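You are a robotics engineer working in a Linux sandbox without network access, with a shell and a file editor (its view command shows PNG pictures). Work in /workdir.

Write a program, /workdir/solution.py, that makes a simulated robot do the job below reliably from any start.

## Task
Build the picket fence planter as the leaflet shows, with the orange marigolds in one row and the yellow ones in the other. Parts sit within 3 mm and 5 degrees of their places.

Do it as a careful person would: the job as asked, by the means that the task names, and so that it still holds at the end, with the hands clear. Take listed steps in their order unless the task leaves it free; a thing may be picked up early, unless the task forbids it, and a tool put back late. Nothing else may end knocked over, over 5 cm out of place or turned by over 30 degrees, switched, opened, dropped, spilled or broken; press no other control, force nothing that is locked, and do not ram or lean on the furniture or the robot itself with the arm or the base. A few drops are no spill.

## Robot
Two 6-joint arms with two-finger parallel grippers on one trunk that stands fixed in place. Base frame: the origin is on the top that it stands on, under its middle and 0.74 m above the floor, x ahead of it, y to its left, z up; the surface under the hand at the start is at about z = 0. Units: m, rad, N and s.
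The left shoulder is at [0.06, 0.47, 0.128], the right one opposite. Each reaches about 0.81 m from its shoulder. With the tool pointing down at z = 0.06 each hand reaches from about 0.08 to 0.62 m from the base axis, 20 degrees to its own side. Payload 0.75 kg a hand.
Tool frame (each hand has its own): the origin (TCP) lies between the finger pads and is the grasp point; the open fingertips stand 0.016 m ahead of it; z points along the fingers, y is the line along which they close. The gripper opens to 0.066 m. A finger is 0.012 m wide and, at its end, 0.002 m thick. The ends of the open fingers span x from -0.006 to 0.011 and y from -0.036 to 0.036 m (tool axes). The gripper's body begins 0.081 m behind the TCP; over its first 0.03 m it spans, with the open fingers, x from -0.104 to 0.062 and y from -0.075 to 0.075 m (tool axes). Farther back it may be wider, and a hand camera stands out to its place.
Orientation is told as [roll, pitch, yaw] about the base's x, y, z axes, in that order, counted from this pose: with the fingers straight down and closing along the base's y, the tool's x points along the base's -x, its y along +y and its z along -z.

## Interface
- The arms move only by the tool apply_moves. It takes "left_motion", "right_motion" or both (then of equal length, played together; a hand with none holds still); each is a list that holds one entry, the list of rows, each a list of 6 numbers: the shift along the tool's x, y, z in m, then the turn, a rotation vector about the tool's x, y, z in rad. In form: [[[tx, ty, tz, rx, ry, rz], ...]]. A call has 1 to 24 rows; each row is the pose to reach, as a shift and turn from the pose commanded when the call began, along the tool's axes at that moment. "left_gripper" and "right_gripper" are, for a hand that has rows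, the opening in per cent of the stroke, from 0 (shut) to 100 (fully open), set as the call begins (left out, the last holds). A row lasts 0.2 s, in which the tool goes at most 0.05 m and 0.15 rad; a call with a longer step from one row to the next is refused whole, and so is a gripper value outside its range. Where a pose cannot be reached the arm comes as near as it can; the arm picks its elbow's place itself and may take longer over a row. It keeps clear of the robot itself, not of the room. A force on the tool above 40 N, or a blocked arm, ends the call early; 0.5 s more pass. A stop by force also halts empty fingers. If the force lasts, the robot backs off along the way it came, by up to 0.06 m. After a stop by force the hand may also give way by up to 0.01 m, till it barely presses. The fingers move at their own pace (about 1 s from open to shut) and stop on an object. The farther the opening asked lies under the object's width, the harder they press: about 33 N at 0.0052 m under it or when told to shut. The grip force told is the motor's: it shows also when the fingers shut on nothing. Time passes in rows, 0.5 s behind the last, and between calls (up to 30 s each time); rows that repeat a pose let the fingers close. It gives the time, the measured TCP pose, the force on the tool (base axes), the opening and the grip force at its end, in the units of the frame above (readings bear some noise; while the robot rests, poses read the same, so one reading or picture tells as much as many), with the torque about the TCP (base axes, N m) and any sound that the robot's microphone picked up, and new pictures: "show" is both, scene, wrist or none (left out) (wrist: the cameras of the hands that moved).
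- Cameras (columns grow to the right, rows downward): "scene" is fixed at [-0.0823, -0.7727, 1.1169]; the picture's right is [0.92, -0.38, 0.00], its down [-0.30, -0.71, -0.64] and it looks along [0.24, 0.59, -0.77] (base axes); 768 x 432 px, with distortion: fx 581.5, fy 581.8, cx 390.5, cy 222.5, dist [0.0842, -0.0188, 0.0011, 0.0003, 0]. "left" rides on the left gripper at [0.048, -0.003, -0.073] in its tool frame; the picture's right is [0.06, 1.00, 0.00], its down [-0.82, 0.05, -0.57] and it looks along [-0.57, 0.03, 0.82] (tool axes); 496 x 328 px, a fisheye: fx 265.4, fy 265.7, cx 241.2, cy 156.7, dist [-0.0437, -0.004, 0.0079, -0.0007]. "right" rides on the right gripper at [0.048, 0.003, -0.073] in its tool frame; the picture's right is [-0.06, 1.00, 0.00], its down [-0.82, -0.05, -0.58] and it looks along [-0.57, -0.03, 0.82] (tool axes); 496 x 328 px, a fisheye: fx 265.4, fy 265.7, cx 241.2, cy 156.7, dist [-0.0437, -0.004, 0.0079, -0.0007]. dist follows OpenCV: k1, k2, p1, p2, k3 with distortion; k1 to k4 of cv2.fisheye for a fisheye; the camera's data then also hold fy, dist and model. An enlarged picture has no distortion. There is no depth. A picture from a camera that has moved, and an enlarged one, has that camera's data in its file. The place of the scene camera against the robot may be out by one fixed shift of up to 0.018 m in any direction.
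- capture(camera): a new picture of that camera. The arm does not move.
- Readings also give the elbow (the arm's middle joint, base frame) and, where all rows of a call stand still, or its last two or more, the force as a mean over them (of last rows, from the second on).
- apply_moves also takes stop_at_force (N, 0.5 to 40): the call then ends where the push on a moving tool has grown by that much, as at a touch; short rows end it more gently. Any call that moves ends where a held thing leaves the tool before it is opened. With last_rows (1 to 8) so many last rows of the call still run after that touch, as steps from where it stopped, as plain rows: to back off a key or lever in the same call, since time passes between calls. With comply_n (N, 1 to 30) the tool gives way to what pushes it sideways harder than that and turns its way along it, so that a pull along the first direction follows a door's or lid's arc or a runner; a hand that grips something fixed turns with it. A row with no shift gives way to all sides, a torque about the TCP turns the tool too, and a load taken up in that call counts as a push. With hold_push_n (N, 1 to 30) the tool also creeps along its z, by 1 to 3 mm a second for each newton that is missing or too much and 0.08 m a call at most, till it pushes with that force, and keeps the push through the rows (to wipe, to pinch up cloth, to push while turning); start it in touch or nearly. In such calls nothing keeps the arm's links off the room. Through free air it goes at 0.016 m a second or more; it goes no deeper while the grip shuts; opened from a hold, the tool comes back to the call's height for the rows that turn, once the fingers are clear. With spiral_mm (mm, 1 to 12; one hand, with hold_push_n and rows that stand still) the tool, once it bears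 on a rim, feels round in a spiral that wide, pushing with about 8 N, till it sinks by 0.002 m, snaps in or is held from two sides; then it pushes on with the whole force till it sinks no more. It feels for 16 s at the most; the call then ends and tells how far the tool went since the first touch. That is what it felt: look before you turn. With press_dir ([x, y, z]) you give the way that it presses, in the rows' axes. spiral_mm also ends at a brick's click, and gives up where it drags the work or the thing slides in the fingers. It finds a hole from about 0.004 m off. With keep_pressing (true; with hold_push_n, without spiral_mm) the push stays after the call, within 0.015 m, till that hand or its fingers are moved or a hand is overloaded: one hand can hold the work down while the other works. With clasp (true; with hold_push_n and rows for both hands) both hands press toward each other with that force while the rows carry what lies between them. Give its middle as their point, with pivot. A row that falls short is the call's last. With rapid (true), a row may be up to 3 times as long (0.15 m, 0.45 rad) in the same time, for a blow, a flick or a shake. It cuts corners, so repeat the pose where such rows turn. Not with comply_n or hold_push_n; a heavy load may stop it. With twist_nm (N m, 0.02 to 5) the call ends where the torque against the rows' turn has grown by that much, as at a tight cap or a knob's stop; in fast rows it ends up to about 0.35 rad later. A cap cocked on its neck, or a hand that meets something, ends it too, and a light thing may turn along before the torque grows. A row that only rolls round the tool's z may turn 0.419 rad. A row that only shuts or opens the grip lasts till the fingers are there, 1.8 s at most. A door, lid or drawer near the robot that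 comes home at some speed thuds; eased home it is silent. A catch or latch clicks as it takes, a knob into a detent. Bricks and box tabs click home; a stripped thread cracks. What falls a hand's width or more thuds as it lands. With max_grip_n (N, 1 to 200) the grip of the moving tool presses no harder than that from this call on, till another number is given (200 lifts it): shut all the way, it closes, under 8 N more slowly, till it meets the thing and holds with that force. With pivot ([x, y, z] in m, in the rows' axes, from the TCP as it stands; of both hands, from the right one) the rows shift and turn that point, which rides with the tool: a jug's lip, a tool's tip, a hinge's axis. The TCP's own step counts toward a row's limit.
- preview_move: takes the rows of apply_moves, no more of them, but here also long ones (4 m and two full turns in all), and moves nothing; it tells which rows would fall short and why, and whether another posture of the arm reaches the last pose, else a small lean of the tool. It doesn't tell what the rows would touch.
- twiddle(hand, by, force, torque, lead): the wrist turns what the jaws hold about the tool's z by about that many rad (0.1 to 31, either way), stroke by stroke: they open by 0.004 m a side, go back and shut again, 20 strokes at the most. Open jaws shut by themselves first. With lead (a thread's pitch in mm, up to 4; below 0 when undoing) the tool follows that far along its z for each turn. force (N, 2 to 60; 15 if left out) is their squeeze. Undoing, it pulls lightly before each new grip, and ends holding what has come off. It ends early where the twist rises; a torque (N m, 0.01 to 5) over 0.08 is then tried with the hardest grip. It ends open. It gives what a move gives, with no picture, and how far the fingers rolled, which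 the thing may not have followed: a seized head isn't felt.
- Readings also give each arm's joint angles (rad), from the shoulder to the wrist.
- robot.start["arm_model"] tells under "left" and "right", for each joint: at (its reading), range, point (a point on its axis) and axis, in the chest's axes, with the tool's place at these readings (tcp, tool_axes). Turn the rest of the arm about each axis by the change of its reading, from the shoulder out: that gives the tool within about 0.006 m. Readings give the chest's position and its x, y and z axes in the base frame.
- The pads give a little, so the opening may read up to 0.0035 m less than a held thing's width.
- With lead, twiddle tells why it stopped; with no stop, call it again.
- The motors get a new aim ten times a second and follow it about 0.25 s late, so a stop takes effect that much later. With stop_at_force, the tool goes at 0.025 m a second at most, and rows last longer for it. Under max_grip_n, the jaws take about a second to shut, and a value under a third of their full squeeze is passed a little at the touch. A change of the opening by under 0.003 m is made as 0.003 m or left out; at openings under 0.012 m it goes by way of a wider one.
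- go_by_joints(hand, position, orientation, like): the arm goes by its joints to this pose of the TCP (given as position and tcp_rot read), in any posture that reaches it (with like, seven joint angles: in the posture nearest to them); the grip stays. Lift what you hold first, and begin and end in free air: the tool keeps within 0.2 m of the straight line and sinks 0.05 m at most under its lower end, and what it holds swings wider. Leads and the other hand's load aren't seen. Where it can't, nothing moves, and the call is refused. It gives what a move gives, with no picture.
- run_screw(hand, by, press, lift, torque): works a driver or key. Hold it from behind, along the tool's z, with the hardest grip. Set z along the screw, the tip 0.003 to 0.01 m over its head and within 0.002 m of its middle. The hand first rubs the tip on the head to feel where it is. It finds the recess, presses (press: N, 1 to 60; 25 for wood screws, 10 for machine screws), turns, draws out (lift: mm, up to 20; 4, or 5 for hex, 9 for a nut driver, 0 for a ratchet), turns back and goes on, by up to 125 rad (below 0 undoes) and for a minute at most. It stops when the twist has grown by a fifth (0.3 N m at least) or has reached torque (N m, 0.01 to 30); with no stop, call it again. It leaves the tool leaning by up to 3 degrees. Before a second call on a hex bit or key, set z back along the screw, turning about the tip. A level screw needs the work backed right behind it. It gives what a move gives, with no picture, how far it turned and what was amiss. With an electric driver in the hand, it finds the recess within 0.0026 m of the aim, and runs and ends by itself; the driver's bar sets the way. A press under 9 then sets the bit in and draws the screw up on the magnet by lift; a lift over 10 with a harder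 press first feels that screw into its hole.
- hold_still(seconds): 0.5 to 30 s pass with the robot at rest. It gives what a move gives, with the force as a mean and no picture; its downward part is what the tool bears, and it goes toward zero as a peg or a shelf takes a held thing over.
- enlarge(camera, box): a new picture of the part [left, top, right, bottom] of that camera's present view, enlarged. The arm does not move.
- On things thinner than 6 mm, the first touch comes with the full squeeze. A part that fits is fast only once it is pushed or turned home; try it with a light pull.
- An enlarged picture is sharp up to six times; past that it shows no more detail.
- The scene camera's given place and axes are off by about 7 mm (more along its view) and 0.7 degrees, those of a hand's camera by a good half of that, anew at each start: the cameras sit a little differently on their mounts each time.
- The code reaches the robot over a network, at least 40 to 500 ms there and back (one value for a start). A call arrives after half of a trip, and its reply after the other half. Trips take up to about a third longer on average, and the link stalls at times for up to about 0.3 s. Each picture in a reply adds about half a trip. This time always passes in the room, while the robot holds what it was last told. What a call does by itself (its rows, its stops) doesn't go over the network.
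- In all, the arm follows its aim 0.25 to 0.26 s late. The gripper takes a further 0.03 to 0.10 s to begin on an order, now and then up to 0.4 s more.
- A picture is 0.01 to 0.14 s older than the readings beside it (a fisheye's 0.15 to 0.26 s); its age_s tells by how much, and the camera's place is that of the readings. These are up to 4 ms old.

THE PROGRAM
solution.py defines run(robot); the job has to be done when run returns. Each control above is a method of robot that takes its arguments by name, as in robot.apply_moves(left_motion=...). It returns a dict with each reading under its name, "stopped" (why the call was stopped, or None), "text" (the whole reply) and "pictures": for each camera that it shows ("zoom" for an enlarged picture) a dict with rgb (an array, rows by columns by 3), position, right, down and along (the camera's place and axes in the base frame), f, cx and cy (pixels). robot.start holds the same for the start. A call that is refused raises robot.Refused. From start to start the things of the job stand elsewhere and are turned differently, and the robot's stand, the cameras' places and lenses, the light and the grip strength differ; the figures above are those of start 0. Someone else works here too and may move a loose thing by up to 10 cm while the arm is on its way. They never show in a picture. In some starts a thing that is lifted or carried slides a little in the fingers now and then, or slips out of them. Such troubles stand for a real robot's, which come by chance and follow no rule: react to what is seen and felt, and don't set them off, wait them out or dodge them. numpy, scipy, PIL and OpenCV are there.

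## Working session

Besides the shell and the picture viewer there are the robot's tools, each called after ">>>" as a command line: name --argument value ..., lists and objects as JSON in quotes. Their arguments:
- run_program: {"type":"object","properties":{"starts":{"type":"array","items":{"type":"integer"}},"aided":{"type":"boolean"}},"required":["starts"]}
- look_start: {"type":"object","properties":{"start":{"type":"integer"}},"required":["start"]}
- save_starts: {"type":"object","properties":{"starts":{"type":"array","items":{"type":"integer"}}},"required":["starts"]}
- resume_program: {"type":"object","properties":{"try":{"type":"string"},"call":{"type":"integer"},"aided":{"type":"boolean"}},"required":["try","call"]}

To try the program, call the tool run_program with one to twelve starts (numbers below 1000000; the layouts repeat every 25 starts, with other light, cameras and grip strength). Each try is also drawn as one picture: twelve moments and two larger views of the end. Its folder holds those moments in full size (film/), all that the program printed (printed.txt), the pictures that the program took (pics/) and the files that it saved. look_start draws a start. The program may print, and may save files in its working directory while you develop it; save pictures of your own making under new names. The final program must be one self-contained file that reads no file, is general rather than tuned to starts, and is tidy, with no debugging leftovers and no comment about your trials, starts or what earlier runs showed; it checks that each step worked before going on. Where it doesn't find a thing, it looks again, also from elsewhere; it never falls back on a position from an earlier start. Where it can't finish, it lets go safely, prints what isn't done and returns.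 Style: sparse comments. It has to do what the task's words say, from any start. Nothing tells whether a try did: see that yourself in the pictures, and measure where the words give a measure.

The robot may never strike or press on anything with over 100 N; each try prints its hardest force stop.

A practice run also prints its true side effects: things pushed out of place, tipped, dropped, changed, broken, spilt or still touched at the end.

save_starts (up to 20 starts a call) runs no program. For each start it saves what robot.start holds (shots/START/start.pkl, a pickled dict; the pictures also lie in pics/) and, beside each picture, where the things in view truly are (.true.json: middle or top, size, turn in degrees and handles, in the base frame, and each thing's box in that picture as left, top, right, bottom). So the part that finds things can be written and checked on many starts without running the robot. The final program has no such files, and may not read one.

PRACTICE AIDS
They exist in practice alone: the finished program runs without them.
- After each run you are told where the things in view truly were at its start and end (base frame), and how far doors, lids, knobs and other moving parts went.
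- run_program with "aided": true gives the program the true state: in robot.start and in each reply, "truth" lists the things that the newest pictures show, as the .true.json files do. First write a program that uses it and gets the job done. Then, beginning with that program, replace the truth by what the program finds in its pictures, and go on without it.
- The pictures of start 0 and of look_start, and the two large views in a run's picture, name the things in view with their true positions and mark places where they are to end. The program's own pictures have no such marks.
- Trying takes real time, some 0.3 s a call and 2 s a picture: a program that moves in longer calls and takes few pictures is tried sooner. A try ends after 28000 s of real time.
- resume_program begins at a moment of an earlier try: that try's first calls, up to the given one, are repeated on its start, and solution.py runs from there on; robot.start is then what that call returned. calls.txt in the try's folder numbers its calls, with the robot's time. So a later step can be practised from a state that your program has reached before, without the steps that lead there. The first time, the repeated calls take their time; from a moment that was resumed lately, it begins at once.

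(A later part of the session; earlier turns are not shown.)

```bash
cd /workdir && ls && cat mk.sh && cat dev/ed.py && wc -l src/*.py && grep -n "def spot_block" -A70 src/e_scene.py
```

```text
dev
lg.sh
mk.sh
old
pics
runs
shots
solution.py
src
start0
#!/bin/sh
# mk.sh final | mk.sh <mode>
cd /workdir
if [ "$1" = final ]; then cat src/*.py > solution.py; else (cat src/*.py dev/hooks.py; echo "MODE='$1'"; [ -n "$2" ] && cat $2) > solution.py; fi
python -c "import ast;ast.parse(open('/workdir/solution.py').read())" && wc -l solution.py
def sub(f,a,b,n=1):
    f='/workdir/'+f;s=open(f).read();assert a in s,(f,a);open(f,'w').write(s.replace(a,b) if n==0 else s.replace(a,b,n))
def between(f,a,b,new):
    f='/workdir/'+f;s=open(f).read();i=s.index(a);j=s.index(b,i) if b else len(s);open(f,'w').write(s[:i]+new+s[j:])
A,B,C,D,E,F,G,H,K='src/a_geom.py src/b_vision.py src/c_parts.py src/d_arm.py src/e_scene.py src/f_motion.py src/g_plan.py src/h_job.py dev/hooks.py'.split()
   163 src/a_geom.py
   272 src/b_vision.py
   192 src/c_parts.py
   178 src/d_arm.py
   355 src/e_scene.py
   129 src/f_motion.py
   222 src/g_plan.py
   560 src/h_job.py
  2071 total
143:    def spot_block(self, look):
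144-        """Finds the block by its colour in one picture, which needs no calibration."""
145-        sight, fits = self.sight(look, self.things), []
146-        eye = sight.camera[:3, 3]
147-        for blob in look.view.blobs("green", 1 + 2 * int(look.view.f / 70)):
148-            rays = look.view.rays(blob) @ sight.camera[:3, :3].T
149-            if rays[:, 2].max() > -0.35 or not look.view.inside(blob).all():
150-                continue
151-            outline = eye + rays * (BLOCK_TOP / 2 - eye[2]) / rays[:, 2:]
152-            (x, y), sides, angle = cv2.minAreaRect((outline[:, :2] / MM).astype(np.float32))
153-            if 120 < max(sides) < 230 and 45 < min(sides) < 125:
154-                guess = flat(x * MM, y * MM, (angle + 90 * (sides[1] > sides[0])) * DEG)
155-                if self.block.known:
156-                    guess = nearest(guess, HALF_TURNS, self.block.pose)
157-                fit = fit_edges([sight], BLOCK.shape, guess, vec(6 * MM, 6 * MM, 12 * MM, 0.06, 0.06, 0.08), 20 * MM)
158-                fits.append(fit_edges([sight], BLOCK.shape, fit.pose, (8 * MM, 0.05)))
159-        fit = max(fits, key=lambda f: f.share * f.count, default=None)
160-        if fit is None or fit.share < 0.6 or fit.count < 160:
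161-            return False
162-        if not self.block.known:
163-            self.block.put(level(fit.pose))
164-        self.mark(look, self.block, fit)
165-        self.adjust(3)
166-        return True
167-
168-
169-def nearest(T, turns, goal):
170-    return min((T @ turn for turn in turns), key=lambda option: norm(option[:3, :3] - goal[:3, :3]))
171-
172-
173-class Survey:
174-    """Finds things in a set of overview pictures."""
175-
176-    def __init__(self, scene, looks, ignored=()):
177-        self.scene, self.looks, self.plans = scene, looks, {}
178-        self.sights = [scene.sight(look, scene.things) for look in looks]
179-        self.clear = [self.clear_pixels(sight._replace(blockers=[*sight.blockers, *ignored])) for sight in self.sights]
180-
181-    @staticmethod
182-    def clear_pixels(sight):
183-        width, height = sight.view.size.astype(int)
184-        pixels = np.stack(np.meshgrid(np.arange(1.5, width, 4), np.arange(1.5, height, 4)), axis=-1)
185-        seen = in_sight(sight, place(sight.camera, sight.view.rays(pixels.reshape(-1, 2))))
186-        return cv2.resize(seen.reshape(pixels.shape[:2]).astype(np.float32), (width, height))
187-
188-    def plan(self, colour, z):
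189-        """From above: the share of the pictures that show this colour at the height z."""
190-        if (colour, z) not in self.plans:
191-            total = np.zeros((*GRID.shape[:2], 2), np.float32)
192-            for sight, clear in zip(self.sights, self.clear):
193-                points = place(inv(sight.camera), GRID + z * EZ)
194-                both = sample(np.dstack([sight.view.mask(colour) * clear, clear]), sight.view.project(points))
195-                total += both * ((sight.camera[2, 3] - z) / norm(points, axis=2, keepdims=True)) ** 2
196-            self.plans[colour, z] = total[..., 0] / (total[..., 1] + 0.1)
197-        return self.plans[colour, z]
198-
199-    def places(self, patches, yaws):
200-        """The likeliest places of a thing with these patches of colour."""
201-        radius = 5 + int(max(norm(p[:, :2], axis=1).max() for _, group in patches for p in group) * MM / CELL)
202-        scores = []
203-        for yaw in yaws:
204-            layers = []
205-            for colour, group in patches:
206-                stamp = np.zeros((2 * radius + 1,) * 2, np.uint8)
207-                for patch in group:
208-                    corners = place(flat(0, 0, yaw), patch)[:, 1::-1] * MM / CELL + radius
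209-                    cv2.fillConvexPoly(stamp, cv2.convexHull(np.rint(corners * 16).astype(np.int32)), 1, shift=4)
210-                rim = cv2.dilate(stamp, np.ones((7, 7))) - stamp
211-                kernel = stamp / stamp.sum() - (colour != "table") * 0.8 * rim / rim.sum()
212-                layers.append(cv2.filter2D(self.plan(colour, round(group[0][0, 2]) * MM), -1, kernel))
213-            scores.append(np.prod(np.maximum(layers, 0), axis=0) ** (1 / len(layers)))
```

```bash
cd /workdir && grep -n "def calibrate" -A60 src/*.py | head -200; cat dev/r184.py
```

```text
src/d_arm.py:41:    def calibrate(self, errors):
src/d_arm.py-42-        self.errors, self.offsets = errors, errors[6:12]
src/d_arm.py-43-        self.stand = pose(self.chain.shoulder) @ twist(errors[:6]) @ pose(-self.chain.shoulder)
src/d_arm.py-44-        self.mount = self.told_mount @ twist(errors[12:])
src/d_arm.py-45-        self.to_tool = self.mount @ inv(self.eye)
src/d_arm.py-46-        self.undo = inv(self.stand), inv(self.to_tool)
src/d_arm.py-47-
src/d_arm.py-48-    def tool(self, q):
src/d_arm.py-49-        return self.stand @ self.chain.forward(q + self.offsets) @ self.to_tool
src/d_arm.py-50-
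src/d_arm.py-51-    @property
src/d_arm.py-52-    def pose(self):
src/d_arm.py-53-        return self.tool(self.q)
src/d_arm.py-54-
src/d_arm.py-55-    def limbs(self, q):
src/d_arm.py-56-        """Poses of the foot, the upper arm, the forearm and the tool."""
src/d_arm.py-57-        elbow, wrist, flange = self.chain.links(q + self.offsets)
src/d_arm.py-58-        shoulder, across = self.chain.shoulder, heading(q[0] + PI / 2)
src/d_arm.py-59-        limbs = [flat(*shoulder[:2], 0), pose(shoulder, frame(elbow - shoulder, across)),
src/d_arm.py-60-                 pose(elbow, frame(wrist - elbow, across)), flange @ self.to_tool]
src/d_arm.py-61-        return [self.stand @ limb for limb in limbs]
src/d_arm.py-62-
src/d_arm.py-63-    def bodies(self):
src/d_arm.py-64-        return list(zip((ARM_FOOT, UPPER_ARM, FOREARM, hand_shape(round(self.gap / MM))), self.limbs(self.q)))
src/d_arm.py-65-
src/d_arm.py-66-    def ease(self, q):
src/d_arm.py-67-        """How far a posture is from the joint limits and from the singular ones."""
src/d_arm.py-68-        low, high = self.chain.limits.T
src/d_arm.py-69-        return min((q - low).min(), (high - q).min(), q[2] - self.chain.crook - 0.3, q[4] - 0.22,
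src/d_arm.py-70-                   5 * (self.chain.overhang(q) - 0.08))
src/d_arm.py-71-
src/d_arm.py-72-    def solve(self, T, ease=0.06):
src/d_arm.py-73-        q = self.chain.inverse(self.undo[0] @ T @ self.undo[1]) - self.offsets
src/d_arm.py-74-        return q if self.ease(q) > ease else None
src/d_arm.py-75-
src/d_arm.py-76-    def play(self, postures, **options):
src/d_arm.py-77-        poses = [self.chain.forward(q) for q in postures]
src/d_arm.py-78-        for first in range(0, len(poses), 24):
src/d_arm.py-79-            batch = poses[first:first + 24]
src/d_arm.py-80-            rows = [untwist(inv(self.command) @ T).tolist() for T in batch]
src/d_arm.py-81-            reply = self.call("apply_moves", **{self.name + "_motion": [rows]}, **options)
src/d_arm.py-82-            self.command = batch[-1]
src/d_arm.py-83-            if reply["stopped"] or "out of reach" in reply["text"]:
src/d_arm.py-84-                self.command, self.adrift = self.reading, True
src/d_arm.py-85-                raise Trouble(f"the {self.name} arm stopped: {reply['stopped'] or 'out of reach'}")
src/d_arm.py-86-
src/d_arm.py-87-    def follow(self, corners, pace=1.0, rest=0):
src/d_arm.py-88-        postures = [self.chain.inverse(self.command)]
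src/d_arm.py-89-        for corner in corners:
src/d_arm.py-90-            count, longest = 1, 1
src/d_arm.py-91-            while longest >= 1:
src/d_arm.py-92-                count = int(np.ceil(count * longest))
src/d_arm.py-93-                line = np.linspace(postures[-1], corner, count + 1)
src/d_arm.py-94-                poses = [self.chain.forward(q) for q in line]
src/d_arm.py-95-                steps = np.array([untwist(inv(a) @ b) for a, b in zip(poses, poses[1:])])
src/d_arm.py-96-                longest = max(norm(steps[:, :3], axis=1).max() / 0.045, norm(steps[:, 3:], axis=1).max() / 0.14,
src/d_arm.py-97-                              np.abs(line[1] - line[0]).max() / 0.2) / pace
src/d_arm.py-98-            postures += list(line[1:])
src/d_arm.py-99-        self.play(postures[1:] + postures[-1:] * rest)
src/d_arm.py-100-
src/d_arm.py-101-    def travel(self, route):
--
src/h_job.py:93:    def calibrate(self):
src/h_job.py-94-        scene, looks = self.scene, []
src/h_job.py-95-        for arm in scene.arms:
src/h_job.py-96-            self.park(arm)
src/h_job.py-97-        stray, scene.marks = scene.leaflet.known, []
src/h_job.py-98-        scene.block.forget()
src/h_job.py-99-        for arm in scene.arms:
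src/h_job.py-100-            self.find_fingers(arm)
src/h_job.py-101-        for arm in scene.arms:
src/h_job.py-102-            for look in self.overview(arm, stray):
src/h_job.py-103-                scene.spot_block(look)
src/h_job.py-104-                looks.append(look)
src/h_job.py-105-        self.take_stock(looks)
src/h_job.py-106-        if not (scene.block.known and scene.base.known and scene.marks):
src/h_job.py-107-            raise Trouble("the base or the stem block is not found")
src/h_job.py-108-        for arm, holder in zip(scene.arms, scene.holders):
src/h_job.py-109-            for thing, count, slack in ((scene.block, 3, 3), (scene.base, 3, 2), (holder, 2, 2)):
src/h_job.py-110-                earlier = []
src/h_job.py-111-                for _ in range(count * thing.known):
src/h_job.py-112-                    earlier.append(self.view(arm, [thing.points(25 * MM)], [thing], earlier))
src/h_job.py-113-                    if not (thing is scene.block and scene.spot_block(earlier[-1])):
src/h_job.py-114-                        self.landmark(earlier[-1], thing, slack)
src/h_job.py-115-            self.park(arm)
src/h_job.py-116-        agreed = [(mark.arm, mark.spot) for mark, trust in zip(scene.marks, scene.adjust()) if trust > 0.2]
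src/h_job.py-117-        if not all((arm, thing.parent) in agreed for arm in scene.arms for thing in (scene.block, scene.base)):
src/h_job.py-118-            raise Trouble("the two cameras do not agree on where the base and the stem block are")
src/h_job.py-119-        self.take_stock(looks)
src/h_job.py-120-        self.calibrated = True
src/h_job.py-121-
src/h_job.py-122-    def find(self, thing, survey):
src/h_job.py-123-        scene = self.scene
src/h_job.py-124-        if thing not in scene.panels:
src/h_job.py-125-            survey.find(thing)
src/h_job.py-126-        if thing in scene.parts and not thing.known and thing.last is not None:
src/h_job.py-127-            Survey(scene, survey.looks, scene.white_things()).find_fallen(thing)
src/h_job.py-128-
src/h_job.py-129-    def take_stock(self, looks):
src/h_job.py-130-        scene = self.scene
src/h_job.py-131-        survey = Survey(scene, looks)
src/h_job.py-132-        loose = [t for t in scene.things if not isinstance(t.parent, (Thing, Arm))]
src/h_job.py-133-        for thing in loose:
src/h_job.py-134-            thing.forget()
src/h_job.py-135-        for thing in loose:
src/h_job.py-136-            if thing not in scene.flowers:
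src/h_job.py-137-                self.find(thing, survey)
src/h_job.py-138-            if not thing.known and thing not in scene.parts and thing.last is not None:
src/h_job.py-139-                thing.put(thing.last)
src/h_job.py-140-        for kind in (ORANGE, YELLOW):
src/h_job.py-141-            survey.find_flowers(kind, 0.15)
src/h_job.py-142-
src/h_job.py-143-    def search(self):
src/h_job.py-144-        """Looks for what is lost: around where it was, and then all over the table."""
src/h_job.py-145-        scene = self.scene
src/h_job.py-146-        free = [arm for arm in scene.arms if not arm.load]
src/h_job.py-147-        for thing in scene.things:
src/h_job.py-148-            if thing.parent is None and thing.last is not None:
src/h_job.py-149-                middle = place(thing.last, thing.kind.hull.middle) * (1, 1, 0)
src/h_job.py-150-                area, looks = middle + 0.1 * circle(12) + 0.03 * EZ, []
src/h_job.py-151-                arm = min(free, key=lambda a: norm(a.chain.shoulder - middle))
src/h_job.py-152-                self.park(scene.other(arm))
src/h_job.py-153-                for _ in range(4):
from st import *
d='/workdir/runs/042_start184';b=Builder(Fake('/workdir/runs/043_start184'));sc=b.scene;L,R=sc.arms
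F=[f for f in sorted(glob.glob(d+'/pics/*.png')) if '/000_' not in f];print([os.path.basename(f)[:5] for f in F])
home={a:a.solve(pose((.3,a.side*.47,.28),DOWN)) for a in sc.arms}
def picture(a,points=None):
    f=F.pop(0);v=View(loadpic(f),a.cast);a.q=a.chain.inverse(v.told@inv(a.told_mount));picture.last=os.path.basename(f);return v
Arm.picture=picture
_park=Observer.park
Observer.park=lambda s,a:setattr(a,'q',home[a]) if F else None
Observer.reach=lambda s,a,q,e=0:True
Observer.view=lambda s,a,*x,**k:sc.look(a)
def overview(s,a,stray):
    o=[]
    while a.name in F[0]: o.append(sc.look(a))
    a.q=home[a];return o
Observer.overview=overview
_ad=Scene.adjust
def ad(s,*a):
    t=_ad(s,*a);print(picture.last,sys._getframe(1).f_code.co_name,'trust',t.round(1),'worst err/spread L %.1f R %.1f'%tuple(np.abs(x.errors/Arm.SPREAD).max() for x in s.arms));return t
Scene.adjust=ad
try: b.calibrate()
except Trouble as t: print('TROUBLE',t)
for t in sc.things: print(t.kind.name,t.known and (t.pose[:3,3]*1000).round(),t.known and t.pose[:3,2].round(1))
for a in sc.arms: print(a.name,(a.errors*1000).round())
room=Room(sc,R);g=R.solve(pose((.3,-.47,.28),DOWN));print(R.pose[:3,3],room.clearances(R.q),g,room.clearances(g),room.route(g,1000))
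```

```bash
cd /workdir && sed -n 1,142p src/e_scene.py; sed -n 1,92p src/h_job.py
```

```text
# ---------------------------------------------------------------- what is where

Look = namedtuple("Look", "arm q view gap other_q other_bodies")
Mark = namedtuple("Mark", "arm q spot seen weight")
ON_TABLE = vec(5 * MM, 5 * MM, 0.5 * MM, 0.003, 0.003, 0.05)
CELL = 4 * MM
GRID = np.stack(np.meshgrid(np.arange(-0.1, 0.9, CELL), np.arange(-0.8, 0.64, CELL), [0], indexing="ij"), -1)[:, :, 0]


class Spot:
    """A place where a thing rests."""

    def __init__(self, T):
        self.pose = T


class Thing:
    """A thing at a spot, in a hand or on another thing."""

    def __init__(self, kind, parent=None, local=None):
        self.kind, self.parent, self.local = kind, parent, local
        self.last, self.tried = None, []

    @property
    def known(self):
        return self.parent is not None and getattr(self.parent, "known", True)

    @property
    def pose(self):
        return self.parent.pose @ self.local

    def put(self, T, parent=None):
        self.parent = parent or Spot(T)
        self.local = inv(self.parent.pose) @ T

    def forget(self):
        if self.known:
            self.last = self.pose
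        self.parent = None

    def reluctance(self, arm, grip):
        """An extra cost for the arms and grips that were tried on it before."""
        return sum(0.3 + 0.5 * (old is grip) for who, old in self.tried if who is arm)

    def points(self, step=12 * MM):
        return place(self.pose, self.kind.hull.skin(step))

    def features(self):
        return place(self.pose, self.kind.hull.features)


def level(T):
    return flat(T[0, 3], T[1, 3], yaw_of(T))


def stalk_pose(shape, heart, axis):
    return pose(heart - shape.heart * axis, frame(axis, vec(1e-4, 0, -1)))


class Scene:
    """The things on the table and the calibration of both arms, from the hands' pictures."""

    def __init__(self, robot):
        self.robot = robot
        self.arms = [Arm(self.call, robot.start, name) for name in ("left", "right")]
        self.base, self.block, self.leaflet, self.carton = map(Thing, (BASE, BLOCK, LEAFLET, CARTON))
        self.stands = [Thing(STAND), Thing(STAND)]
        self.holders = [Thing(LONG_HOLDER), Thing(SHORT_HOLDER)]
        self.panels = [Thing(kind, holder, pose(vec(0, y, 8) * MM))
                       for kind, holder in zip((LONG, SHORT), self.holders) for y in (28, -28)]
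        self.flowers = [Thing(kind) for kind in (ORANGE, YELLOW) for _ in range(3)]
        self.things = [self.block, self.leaflet, self.base, *self.holders, *self.stands, self.carton,
                       *self.panels, *self.flowers]
        self.parts = [self.block, *self.panels, *self.flowers]
        self.marks = []

    def call(self, control, **arguments):
        try:
            reply = getattr(self.robot, control)(**arguments)
        except self.robot.Refused as refusal:
            raise Trouble(f"{control} was refused: {refusal}") from refusal
        if "left_position" in reply:
            for arm in self.arms:
                arm.read(reply)
        return reply

    def other(self, arm):
        return self.arms[arm is self.arms[0]]

    def look(self, arm, points=None):
        view, other = arm.picture(points), self.other(arm)
        return Look(arm, arm.chain.inverse(view.told @ inv(arm.told_mount)), view, arm.gap, other.q, other.bodies())

    def blockers(self, skip):
        return [(t.kind.hull, t.pose, 0.8 * MM) for t in self.things if t.known and t not in skip]

    def white_things(self):
        return [(POSTS if t is self.base else t.kind.hull, t.pose, 3 * MM) for t in (self.base, self.leaflet, *self.panels) if t.known]

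    def sight(self, look, skip, camera=None):
        camera = look.arm.tool(look.q) @ look.arm.eye if camera is None else camera
        robot = [(fingers_shape(round(look.gap / MM)), camera @ inv(look.arm.eye)), *look.other_bodies]
        return Sight(look.view, camera, [(*body, 1.5 * MM) for body in robot] + self.blockers(skip))

    def mark(self, look, thing, fit):
        """Takes a thing at rest as a landmark."""
        seen = inv(look.arm.tool(look.q) @ look.arm.eye) @ fit.pose
        A = adjoint(inv(seen))
        jitter = A @ np.diag(np.repeat([0.2 * MM, 0.0006], 3) ** 2) @ A.T + np.diag(np.repeat([0.1 * MM, 0.001], 3) ** 2)
        self.marks.append(Mark(look.arm, look.q, thing.parent, seen, fit.info @ np.linalg.inv(np.eye(6) + jitter @ fit.info)))

    def adjust(self, rounds=1):
        """Fits the arms' errors and the landmarks' places to all the marks; returns how well each agrees."""
        spots = list(dict.fromkeys(mark.spot for mark in self.marks))
        stiff = np.diag(np.r_[Arm.SPREAD, Arm.SPREAD, np.ones(3 * len(spots))] ** -2)
        weights = np.array([mark.weight for mark in self.marks])
        for _ in range(rounds):
            J, miss = np.zeros((len(self.marks), 6, len(stiff))), np.zeros((len(self.marks), 6))
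            for k, (arm, q, spot, seen, _) in enumerate(self.marks):
                flange = arm.chain.forward(q + arm.offsets)
                back = inv(flange @ arm.mount @ seen)
                first, place_at = 18 * self.arms.index(arm), 36 + 3 * spots.index(spot)
                J[k, :, first:first + 18] = np.hstack([
                    adjoint(back @ pose(arm.chain.shoulder)),
                    adjoint(back @ pose(flange[:3, 3])) @ arm.chain.jacobian(q + arm.offsets), adjoint(inv(seen))])
                J[k, [0, 1, 5], place_at + np.arange(3)] = -1
                miss[k] = untwist(back @ inv(arm.stand) @ spot.pose)
            errors = np.r_[self.arms[0].errors, self.arms[1].errors, np.zeros(3 * len(spots))]
            trust = np.ones(len(J))
            for power in (0.5, 0.5, 0.5, 0.5, 1, 1, 1, 1):
                weighted = ((weights * trust[:, None, None]) @ J).reshape(-1, len(stiff)).T
                step = np.linalg.solve(weighted @ J.reshape(-1, len(stiff)) + stiff, weighted @ miss.ravel() - stiff @ errors)
                left = miss - J @ step
                trust = (1 + np.einsum("ki,kij,kj->k", left, weights, left) / 20) ** -power
            for arm, new in zip(self.arms, (errors + step)[:36].reshape(2, 18)):
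                arm.calibrate(new)
            for spot, move in zip(spots, step[36:].reshape(-1, 3)):
                spot.pose = spot.pose @ flat(*move)
        return trust



# ---------------------------------------------------------------- the job

MOST_ATTEMPTS, MOST_NUDGES = 24, 12
LEAST_LEEWAY, MOST_LEEWAY = 2 * MM, 2.8 * MM
OVERVIEW = [(0.30, 0.47, 0.30, 0, -10), (0.44, 0.40, 0.31, 0, 0), (0.42, 0.34, 0.32, 95, -10), (0.40, 0.20, 0.32, 10, 0),
            (0.35, 0.16, 0.33, 75, 10), (0.24, 0.18, 0.33, 40, 0), (0.18, 0.08, 0.30, 15, 0), (0.08, 0.18, 0.32, 10, -15),
            (0.16, 0.24, 0.33, 100, 0), (0.24, 0.38, 0.31, 60, -10)]


class Observer:
    """Moves the hands to look, and keeps the scene up to date."""

    def __init__(self, robot):
        self.scene, self.calibrated = Scene(robot), False

    def reach(self, arm, q, effort=60):
        route = None if q is None else Room(self.scene, arm).route(q, effort)
        if route:
            arm.travel(route)
        return bool(route)

    def go(self, arm, q):
        if not self.reach(arm, q, 1000):
            raise Trouble(f"the {arm.name} arm finds no way")

    def park(self, arm):
        """Takes an arm to its own side, after the other one if that is in the way."""
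        other = self.scene.other(arm)
        q, other_q = (a.solve(pose((0.3, a.side * 0.47, 0.28), DOWN)) for a in (arm, other))
        if np.abs(q - arm.q).max() > 0.1 and not self.reach(arm, q):
            self.reach(other, other_q, 300)
            self.go(arm, q)

    def open(self, arm):
        if arm.gap < STROKE - 3 * MM:
            arm.jaws(STROKE)

    def view(self, arm, groups, skip, earlier, distance=0.24, zoom=True):
        """Goes to a good place for it and looks at the groups of points."""
        self.open(arm)
        if not any(self.reach(arm, q) for q in itertools.islice(vantages(self.scene, arm, groups, skip, earlier, distance), 8)):
            raise Trouble(f"the {arm.name} arm finds no place to look from")
        return self.scene.look(arm, np.vstack(groups) if zoom else None)

    def views(self, arm, thing, count, distance):
        looks = []
        for _ in range(count):
            looks.append(self.view(arm, [thing.features()], [thing], looks, distance))
        return looks

    def overview(self, arm, stray):
        looks = []
        for station in OVERVIEW:
            for attempt in range(6):
                x, y, z, yaw, pitch = station + rng.normal(size=5) * (0.025, 0.03, 0.015, 20, 6) * (stray or attempt > 0)
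                q = arm.solve(pose((x, arm.side * y, z), rot(EZ * -arm.side * yaw * DEG) @ rot(EY * -pitch * DEG) @ DOWN))
                if q is not None and Room(self.scene, arm).posture(q) > 22 * MM and self.reach(arm, q):
                    looks.append(self.scene.look(arm))
                    break
        self.park(arm)
        return looks

    def find_fingers(self, arm):
        tips, fits = Fingertips(arm.gap), []
        for attempt in range(5):
            if attempt:
                self.reach(arm, arm.solve(pose((0.3, arm.side * 0.45, 0.26), rot(EZ * rng.uniform(-1.2, 1.2)) @ DOWN)))
            sight = Sight(arm.picture(place(arm.pose, tips.points * (1, 0.8, 1))), arm.eye, ())
            fits.append(fit_edges([sight], tips, pose(), (4 * MM, 0.004), 12 * MM))
            best = max(fits, key=lambda fit: fit.share)
            if best.share > 0.7 - 0.07 * attempt:
                arm.eye = inv(best.pose) @ arm.eye
                arm.calibrate(arm.errors)
                return
        raise Trouble(f"the {arm.name} camera does not show the fingers")

    def landmark(self, look, thing, slack=1.0):
        """Finds a thing on the table in one picture; returns the camera's pose in the thing's frame."""
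        scene, corners = self.scene, thing.kind.hull.corners
        sight = scene.sight(look, [thing])
        fit = fit_edges([sight], thing.kind.shape, thing.pose, slack * vec(3 * MM, 3 * MM, MM, 0.005, 0.005, 0.025), slack * 8 * MM)
        fit = fit_edges([sight], thing.kind.shape, fit.pose, (2 * MM, 0.01), 0)
        if fit.share < 0.42 or fit.count < 100:
            return None
        if slack == 1 and norm(place(fit.pose, corners) - place(thing.pose, corners), axis=1).max() > 1.2 * MM:
            thing.put(level(fit.pose))
        scene.mark(look, thing, fit)
        scene.adjust()
        return inv(fit.pose) @ sight.camera
```

```bash
cd /workdir && sed -n 150,560p src/h_job.py
```

```text
                area, looks = middle + 0.1 * circle(12) + 0.03 * EZ, []
                arm = min(free, key=lambda a: norm(a.chain.shoulder - middle))
                self.park(scene.other(arm))
                for _ in range(4):
                    looks.append(self.view(arm, [area], [], looks, 0.3, zoom=False))
                if thing in scene.flowers:
                    Survey(scene, looks).find_flowers(thing.kind, 0.4)
                else:
                    self.find(thing, Survey(scene, looks))
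        if not all(thing.known for thing in (scene.base, *scene.parts)) and len(free) == 2:
            for arm in free:
                self.park(arm)
                self.open(arm)
            self.take_stock([look for arm in free for look in self.overview(arm, True)])

    def refit(self, part, sights, spread, pivot, tries=8, sag=0.0):
        """The part's pose near where it is thought to be, or up to sag below that; else None."""
        guess, fits, back = part.pose, [], inv(part.pose @ pivot)
        shape = part.kind.shape.gripped if part.parent in self.scene.arms else part.kind.shape

        def merit(fit):
            return (fit.share - 0.012 * norm(untwist(back @ fit.pose @ pivot) / spread)) * fit.count ** 0.3

        for attempt in range(tries):
            fits.append(fit_edges(sights, shape, guess, spread, 12 * MM, pivot))
            best = max(fits, key=merit)
            if attempt and best.share > 0.62:
                break
            guess = part.pose @ pivot @ twist(rng.normal(size=6) * spread * min(1 + attempt, 2.5)) @ inv(pivot)
            if sag and attempt % 3 == 1:
                guess = shifted(part.pose, -sag * (0.618 * (attempt // 3 + 1) % 1) * EZ)
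        if part in self.scene.panels:
            fits += [fit_edges(sights, shape, best.pose @ pose(x * EX), spread, 0, pivot) for x in (PICKET_PITCH, -PICKET_PITCH)]
            best = max(fits, key=merit)
        latest = fit_edges(sights[-1:], shape, best.pose, (0.4 * MM, 0.004), 0)
        return best.pose if best.count > 50 and min(best.share, latest.share if latest.count > 30 else 1) > 0.38 else None

    def locate(self, part, looks):
        flower, upright = part in self.scene.flowers, part.pose[2, 2] > 0.999
        spread = vec(3 * MM, 3 * MM, MM, 0.02, 0.005, 0.02) if upright and not flower else np.repeat([3 * MM, 0.04], 3)
        T = self.refit(part, [self.scene.sight(look, [part]) for look in looks], spread, pose(part.kind.hull.middle))
        if T is None:
            in_holder = part.parent in self.scene.holders
            (part.parent if in_holder and self.landmark(looks[-1], part.parent) is None else part).forget()
            raise Trouble(f"the {part.kind.name} is not where it was")
        if flower:
            T = pose(T[:3, 3], swing(part.pose[:3, 2], T[:3, 2]) @ part.pose[:3, :3])
        part.put(T, part.parent if isinstance(part.parent, Thing) else None)

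    def watch(self, arm, parts, looks, move=True):
        """Adds a look at the parts and the base to looks, with the camera's pose in the base's frame."""
        scene, earlier = self.scene, [look for look, _ in looks]
        groups = [np.vstack([part.features() for part in parts]), scene.base.points(20 * MM)]
        for attempt in range(3):
            earlier.append(self.view(arm, groups, [*parts, scene.base], earlier, 0.26) if move or attempt
                           else scene.look(arm, np.vstack(groups)))
            anchor = self.landmark(earlier[-1], scene.base)
            if anchor is not None:
                looks.append((earlier[-1], anchor))
                return
        scene.base.forget()
        raise Trouble("the base is not where it was")

    def measure_load(self, holder, looks, slack=1.0):
        """Refits a held part to looks, each given with the camera's pose in the base's frame, or None."""
        scene, part, sights = self.scene, holder.load, []
        for look, anchor in looks:
            sight = scene.sight(look, [part], None if anchor is None else scene.base.pose @ anchor)
            sights.append(sight._replace(camera=holder.pose @ inv(holder.tool(look.other_q)) @ sight.camera))
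        spread = slack * vec(3 * MM, 1.5 * MM, 3 * MM, 0.02, 0.08, 0.02)
        T = self.refit(part, sights, spread, inv(part.local), int(24 * slack), slack * 25 * MM)
        if T is None:
            raise Trouble(f"the {part.kind.name} is not seen in the hand")
        part.put(T, holder)

    def measure_block(self, looks):
        """The stem block has some play between the ribs of the base."""
        scene = self.scene
        sights = [scene.sight(look, [scene.block], scene.base.pose @ anchor) for look, anchor in looks]
        centred = nearest(scene.base.pose @ pose(PLATE * EZ), HALF_TURNS, scene.block.pose)
        fit = fit_edges(sights, BLOCK.shape, centred, vec(0.6 * MM, 0.6 * MM, 0.1 * MM, 5e-4, 5e-4, 0.008), 2 * MM)
        feet = BLOCK.hull.feet
        if fit.share > 0.4 and norm(place(fit.pose, feet) - place(centred, feet), axis=1).max() < 2.4 * MM:
            scene.block.put(fit.pose, scene.base)

    def check(self, watcher, placed, thorough=False):
        """Measures where parts, each given with its seat, have come to rest."""
        scene, looks = self.scene, []
        self.park(scene.other(watcher))
        for _ in range(3 if thorough else 1):
            self.watch(watcher, [part for part, _ in placed], looks, move=thorough)
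        for _ in range(3):
            self.watch(watcher, [part for part, _ in placed], looks)
            if thorough:
                self.measure_block(looks)
            unseen = []
            for part, seat in placed:
                sights = [scene.sight(look, [part], scene.base.pose @ anchor) for look, anchor in looks]
                T = self.refit(part, sights, vec(0.7 * MM, 0.7 * MM, 6 * MM, 0.03, 0.03, 0.01), pose(20 * MM * EZ))
                if T is None:
                    unseen.append(part)
                else:
                    part.put(T, seat.parent)
            placed = [(part, seat) for part, seat in placed if part in unseen or not sits(part, seat)]
            if not placed:
                return
        for part in unseen:
            part.forget()
        raise Trouble(f"the {placed[0][0].kind.name} does not sit in its place")


class Builder(Observer):
    """Takes the parts and puts them in, step by step."""

    def __init__(self, robot):
        super().__init__(robot)
        base, home, slot = self.scene.base, [(-MM, 0)], (POST - PLATE, POST + 15 * MM)
        self.steps = [(BLOCK, [Seat(base, pose(PLATE * EZ), 3 * MM, POST + 10 * MM, home)]),
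                      (LONG, [Seat(base, flat(0, y * MM, 0, PLATE), *slot, home) for y in (42, -42)]),
                      (SHORT, [Seat(base, flat(x * MM, 0, PI / 2, PLATE), *slot, home) for x in (87, -87)])]
        self.planting = Planting(self.scene)

    def close_on(self, arm, part, grip, turn):
        T = part.pose @ turn @ grip.pose
        if abs(arm.gap - grip.opening) > 3 * MM:
            arm.jaws(grip.opening)
        arm.approach(T)
        arm.jaws(0, grip.force)
        if not arm.holds(grip):
            arm.jaws(grip.opening)
            raise Trouble(f"the fingers missed the {part.kind.name}")
        slide = untwist(inv(arm.pose) @ T) * (1, 0, 1, 0, 1, 0)
        part.put(arm.pose @ twist(slide) @ inv(grip.pose), arm)
        arm.load, arm.grip, arm.setbacks = part, grip, 0

    def let_go(self, arm):
        arm.relax()
        arm.jaws(arm.grip.loose)
        arm.load = None
        arm.withdraw(backed(arm.pose, BACK_OFF))

    def pick_up(self, pick, seats):
        scene, part = self.scene, pick.part
        self.park(scene.other(pick.arm))
        looks = self.views(pick.arm, part, 2, 0.2)
        self.locate(part, looks)
        if any(sits(part, seat) for seat in seats):
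            return
        pick = Planner(scene, part.kind, seats, skip=[part]).pick([part])
        if pick is None:
            raise Trouble(f"there is no way to take the {part.kind.name}")
        arm = pick.arm
        part.tried.append((arm, pick.grip))
        self.park(scene.other(arm))
        self.go(arm, arm.solve(backed(part.pose @ pick.turn @ pick.grip.pose, BACK_OFF)))
        self.locate(part, looks + [scene.look(arm, part.points())])
        lift = POST if part.parent in (scene.base, scene.block) else BACK_OFF
        self.close_on(arm, part, pick.grip, pick.turn)
        arm.withdraw(shifted(arm.pose, lift * EZ))

    def hand_over(self, giver, meeting):
        scene, part, taker = self.scene, giver.load, self.scene.other(giver)
        part.tried.append((taker, meeting.grip))
        self.park(taker)
        self.go(giver, meeting.q)
        giver.relax()
        looks = [(look, None) for look in self.views(taker, part, 2, 0.2)]
        self.measure_load(giver, looks)
        self.go(taker, taker.solve(backed(part.pose @ meeting.turn @ meeting.grip.pose, BACK_OFF)))
        self.measure_load(giver, looks + [(scene.look(taker, part.points()), None)], 0.4)
        self.close_on(taker, part, meeting.grip, meeting.turn)
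        taker.haven = None
        self.let_go(giver)
        self.park(giver)

    def set_down(self, arm):
        scene, part = self.scene, arm.load
        self.park(scene.other(arm))
        for seat in itertools.islice(clear_seats(scene, arm), 60):
            placing = Planner(scene, part.kind, [seat]).placing(arm, arm.grip._replace(pose=inv(part.local)))
            if placing.cost < 1.5:
                T = seat.parent.pose @ placing.local @ inv(part.local)
                if T[2, 2] < -0.6 and self.reach(arm, arm.solve(shifted(T, seat.hover * EZ))):
                    arm.glide(shifted(T, placing.stop * EZ), 8 * MM)
                    part.put(seat.parent.pose @ placing.local)
                    self.let_go(arm)
                    return
        raise Trouble(f"there is no place to lay the {part.kind.name} down")

    def insert(self, arm, placing):
        scene, part, seat, watcher, looks = self.scene, arm.load, placing.seat, self.scene.other(arm), []

        def above(height):
            return shifted(seat.parent.pose @ placing.local, height * EZ) @ inv(part.local)

        self.park(watcher)
        self.go(arm, arm.solve(above(seat.hover)))
        arm.settle(above(seat.hover), tries=2)
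        for _ in range(2):
            self.watch(watcher, [part], looks)
        self.measure_load(arm, looks)
        arm.glide(above(seat.entry + 7 * MM), 10 * MM)
        self.watch(watcher, [part], looks, move=False)
        self.measure_load(arm, looks, 0.4)
        feet, height = place(part.local, part.kind.hull.feet), seat.entry + MM
        arm.settle(above(height + 2 * MM), feet, 0.7 * MM, 12)
        arm.settle(above(height), feet, 0.7 * MM, 3)
        arm.settle(above(height), feet, 1.6 * MM, 4)
        while height > placing.stop:
            height = max(placing.stop, height - np.clip(seat.entry + 2 * MM - height, 3 * MM, 8 * MM))
            arm.steer(above(height), free=False)
            lag = arm.miss(above(height), feet)[:, 2].mean()
            at_mouth = height + lag > seat.entry - 5 * MM
            if lag > (7 if at_mouth else 11 if arm.presses else 25) * MM:
                arm.glide(above(seat.hover), start=above(height + lag), free=False)
                raise Trouble(f"the {part.kind.name} does not go in")
        for push in (0, 4, 10, 18):
            if arm.miss(above(height), feet)[:, 2].mean() > 2.5 * MM and not arm.presses:
                arm.steer(above(height - push * MM), free=False)
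        part.put(seat.parent.pose @ placing.local, seat.parent)
        self.let_go(arm)
        scene.base.put(scene.base.pose)
        self.check(watcher, [(part, seat)])

    def deliver(self, arm, seats):
        part = arm.load
        planner, held = Planner(self.scene, part.kind, seats), arm.grip._replace(pose=inv(part.local))
        best = planner.placing(arm, held)
        for more in range(2):
            if best.cost > (more + 1) * (HAND_OVER + 1):
                best = min(best, planner.hand_over(arm, held, more), key=lambda way: way.cost)
        if best.cost == np.inf:
            self.set_down(arm)
        elif isinstance(best, Meeting):
            self.hand_over(arm, best)
        else:
            self.insert(arm, best)

    def head_shift(self, nudge):
        """How far along the nudge's way the hand's camera finds the head from where it was."""
        scene, flower = self.scene, nudge.flower
        sight = scene.sight(scene.look(nudge.arm, flower.features()), [flower])
        spread, pivot = vec(MM, MM, MM, 0.02, 0.02, 1e-4), pose(BLOCK_TOP / 2 * EZ)
        fit = fit_edges([sight], flower.kind.shape, flower.pose, spread, 6 * MM, pivot)
        if fit.share < 0.35:
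            raise Trouble(f"the {flower.kind.name} is not where it was")
        return nudge.way @ place(fit.pose - flower.pose, flower.kind.shape.heart * EZ)

    def nudge(self, nudge):
        """Closes the jaws step by step, till one finger has pushed the head far enough."""
        arm = nudge.arm
        self.park(self.scene.other(arm))
        self.open(arm)
        self.go(arm, arm.solve(backed(nudge.pose, BACK_OFF)))
        arm.approach(shifted(nudge.pose, nudge.way * self.head_shift(nudge)))
        goal = self.head_shift(nudge) + nudge.travel
        for opening in np.arange(STROKE - 2 * JAW_STEP, 2 * Stalk.BALL[0], -JAW_STEP):
            arm.jaws(opening, FEATHER)
            if self.head_shift(nudge) > goal:
                break
        arm.jaws(STROKE)
        arm.withdraw(backed(arm.pose, BACK_OFF))

    def finish(self):
        """Rights the tall flowers that lean too far, and looks the planter over."""
        scene, placed = self.scene, list(self.placed().items())
        tall = [(part, seat) for part, seat in placed if part.kind is ORANGE]
        watcher = min(scene.arms, key=lambda arm: norm(arm.chain.shoulder - scene.base.pose[:3, 3]))
        self.check(watcher, tall, thorough=True)
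        for leeway in np.linspace(LEAST_LEEWAY, MOST_LEEWAY, MOST_NUDGES):
            options = [nudge for pair in tall if cornered(*pair, leeway) for nudge in nudges(scene, *pair)]
            if not options:
                break
            nudge = min(options, key=lambda n: n.cost)
            self.nudge(nudge)
            self.check(nudge.arm, tall, thorough=True)
        if any(cornered(*pair, MOST_LEEWAY) for pair in tall):
            print("Not done: an orange marigold still leans in its hole")
        self.check(watcher, [pair for pair in placed if scene.block not in pair], thorough=True)

    def placed(self):
        """The parts that sit in their places, each with its seat."""
        steps = self.steps + [(kind, self.planting.seats) for kind in Planting.KINDS]
        return {part: seat for kind, seats in steps for seat in seats for part in self.scene.parts
                if part.kind is kind and part.known and seat.parent.known and sits(part, seat)}

    def loose(self, *kinds):
        placed = self.placed()
        return [part for kind in kinds for part in self.scene.parts if part.kind is kind and part.known and part not in placed]

    def due(self):
        """The kind of part that the leaflet asks for next and its seats; None when all is built."""
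        for kind, seats in self.steps:
            empty = [seat for seat in seats
                     if not any(part.kind is kind and part.known and sits(part, seat) for part in self.scene.parts)]
            if empty:
                return kind, empty
        return self.planting.next()

    def in_the_way(self):
        """Flowers that lie where the planter will stand, or that it would shut in."""
        scene = self.scene
        coming = [(shape, scene.base.pose) for shape in (FENCE, BLOOMS)]
        for flower in self.loose(ORANGE, YELLOW):
            planner = Planner(scene, flower.kind, coming=coming)
            if (FENCE.distance(place(inv(scene.base.pose), flower.points(3 * MM))).min() < 3 * MM
                    or not any(pick.cost < 2 for arm in scene.arms for pick in planner.picks(flower, arm))
                    and norm(flower.points().mean(axis=0) - scene.base.pose[:3, 3]) < 0.2):
                yield flower

    def move_aside(self, flowers):
        """Lays the first of the flowers that can be taken on a free part of the table."""
        for flower in flowers:
            pick = Planner(self.scene, flower.kind).pick([flower])
            if pick:
                self.pick_up(pick, ())
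                self.set_down(flower.parent)
                return True
        return False

    def advance(self):
        """Does the next piece of work; tells whether there was any."""
        scene = self.scene
        if not (scene.base.known and scene.block.known):
            raise Trouble("the base or the stem block is not found")
        for part, seat in self.placed().items():
            if part.parent not in scene.arms:
                part.put(part.pose, seat.parent)
        if self.due() is None:
            self.finish()
            return False
        kind, seats = self.due()
        holder = next((arm for arm in scene.arms if arm.load), None)
        if holder and holder.load.kind is kind and holder.setbacks % 5 < 4:
            self.deliver(holder, seats)
        elif holder:
            self.set_down(holder)
        elif not (kind is BLOCK and self.move_aside(self.in_the_way())):
            self.fetch(kind, seats)
        return True

    def fetch(self, kind, seats):
        parts = self.loose(kind)
        if not parts:
            raise Trouble(f"no {kind.name} is found")
        pick = Planner(self.scene, kind, seats, skip=parts).pick(parts)
        if pick:
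            self.pick_up(pick, seats)
        elif not self.move_aside(flower for flower in self.loose(ORANGE, YELLOW) for part in parts
                                 if kind.hull.distance(place(inv(part.pose), flower.points())).min() < 40 * MM):
            parts[0].forget()
            raise Trouble(f"there is no way to take the {kind.name}")

    def recover(self):
        """Brings the hands into free air, finds out what they still hold and looks for what is lost."""
        scene = self.scene
        for arm in scene.arms:
            if arm.load and arm.load.parent is not arm:
                self.let_go(arm)
            elif arm.load:
                arm.setbacks += 1
                arm.jaws(0, arm.grip.force)
                if not arm.holds(arm.grip) and arm.gap < 2 * MM:
                    arm.load.forget()
                    arm.load = None
        for arm in sorted(scene.arms, key=lambda a: (a.load is not None, a.adrift)):
            haven, arm.haven = arm.haven, None
            if haven is not None and norm(haven[:3, 3] - arm.pose[:3, 3]) > 8 * MM:
                arm.glide(haven, free=False)
            if arm.adrift or scene.other(arm).adrift:
                self.park(arm)
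            if arm.adrift:
                arm.realign()
        if not self.calibrated:
            self.calibrate()
        if not all(thing.known for thing in (scene.base, *scene.parts)):
            self.search()

    def build(self):
        """Works on till the planter stands, or till one part has taken too many attempts."""
        attempts, most_placed, troubled = 0, 0, True
        while attempts < MOST_ATTEMPTS:
            try:
                if troubled:
                    self.recover()
                troubled = False
                if not self.advance():
                    return True
            except Trouble as trouble:
                print("Setback:", trouble)
                troubled = True
            attempts += 1
            if len(self.placed()) > most_placed:
                attempts, most_placed = 0, len(self.placed())
        return False

    def leave(self):
        for work, arm in itertools.product((self.set_down, self.park), self.scene.arms):
            try:
                if arm.load or work == self.park:
                    work(arm)
            except Trouble as trouble:
                print("Not done:", trouble)


def run(robot):
    builder = Builder(robot)
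    if not builder.build():
        missing = [part.kind.name for part in builder.scene.parts if part not in builder.placed()]
        print("Not done:", "still to be put in: " + ", ".join(missing) if missing else "the last look over the planter")
    builder.leave()
```

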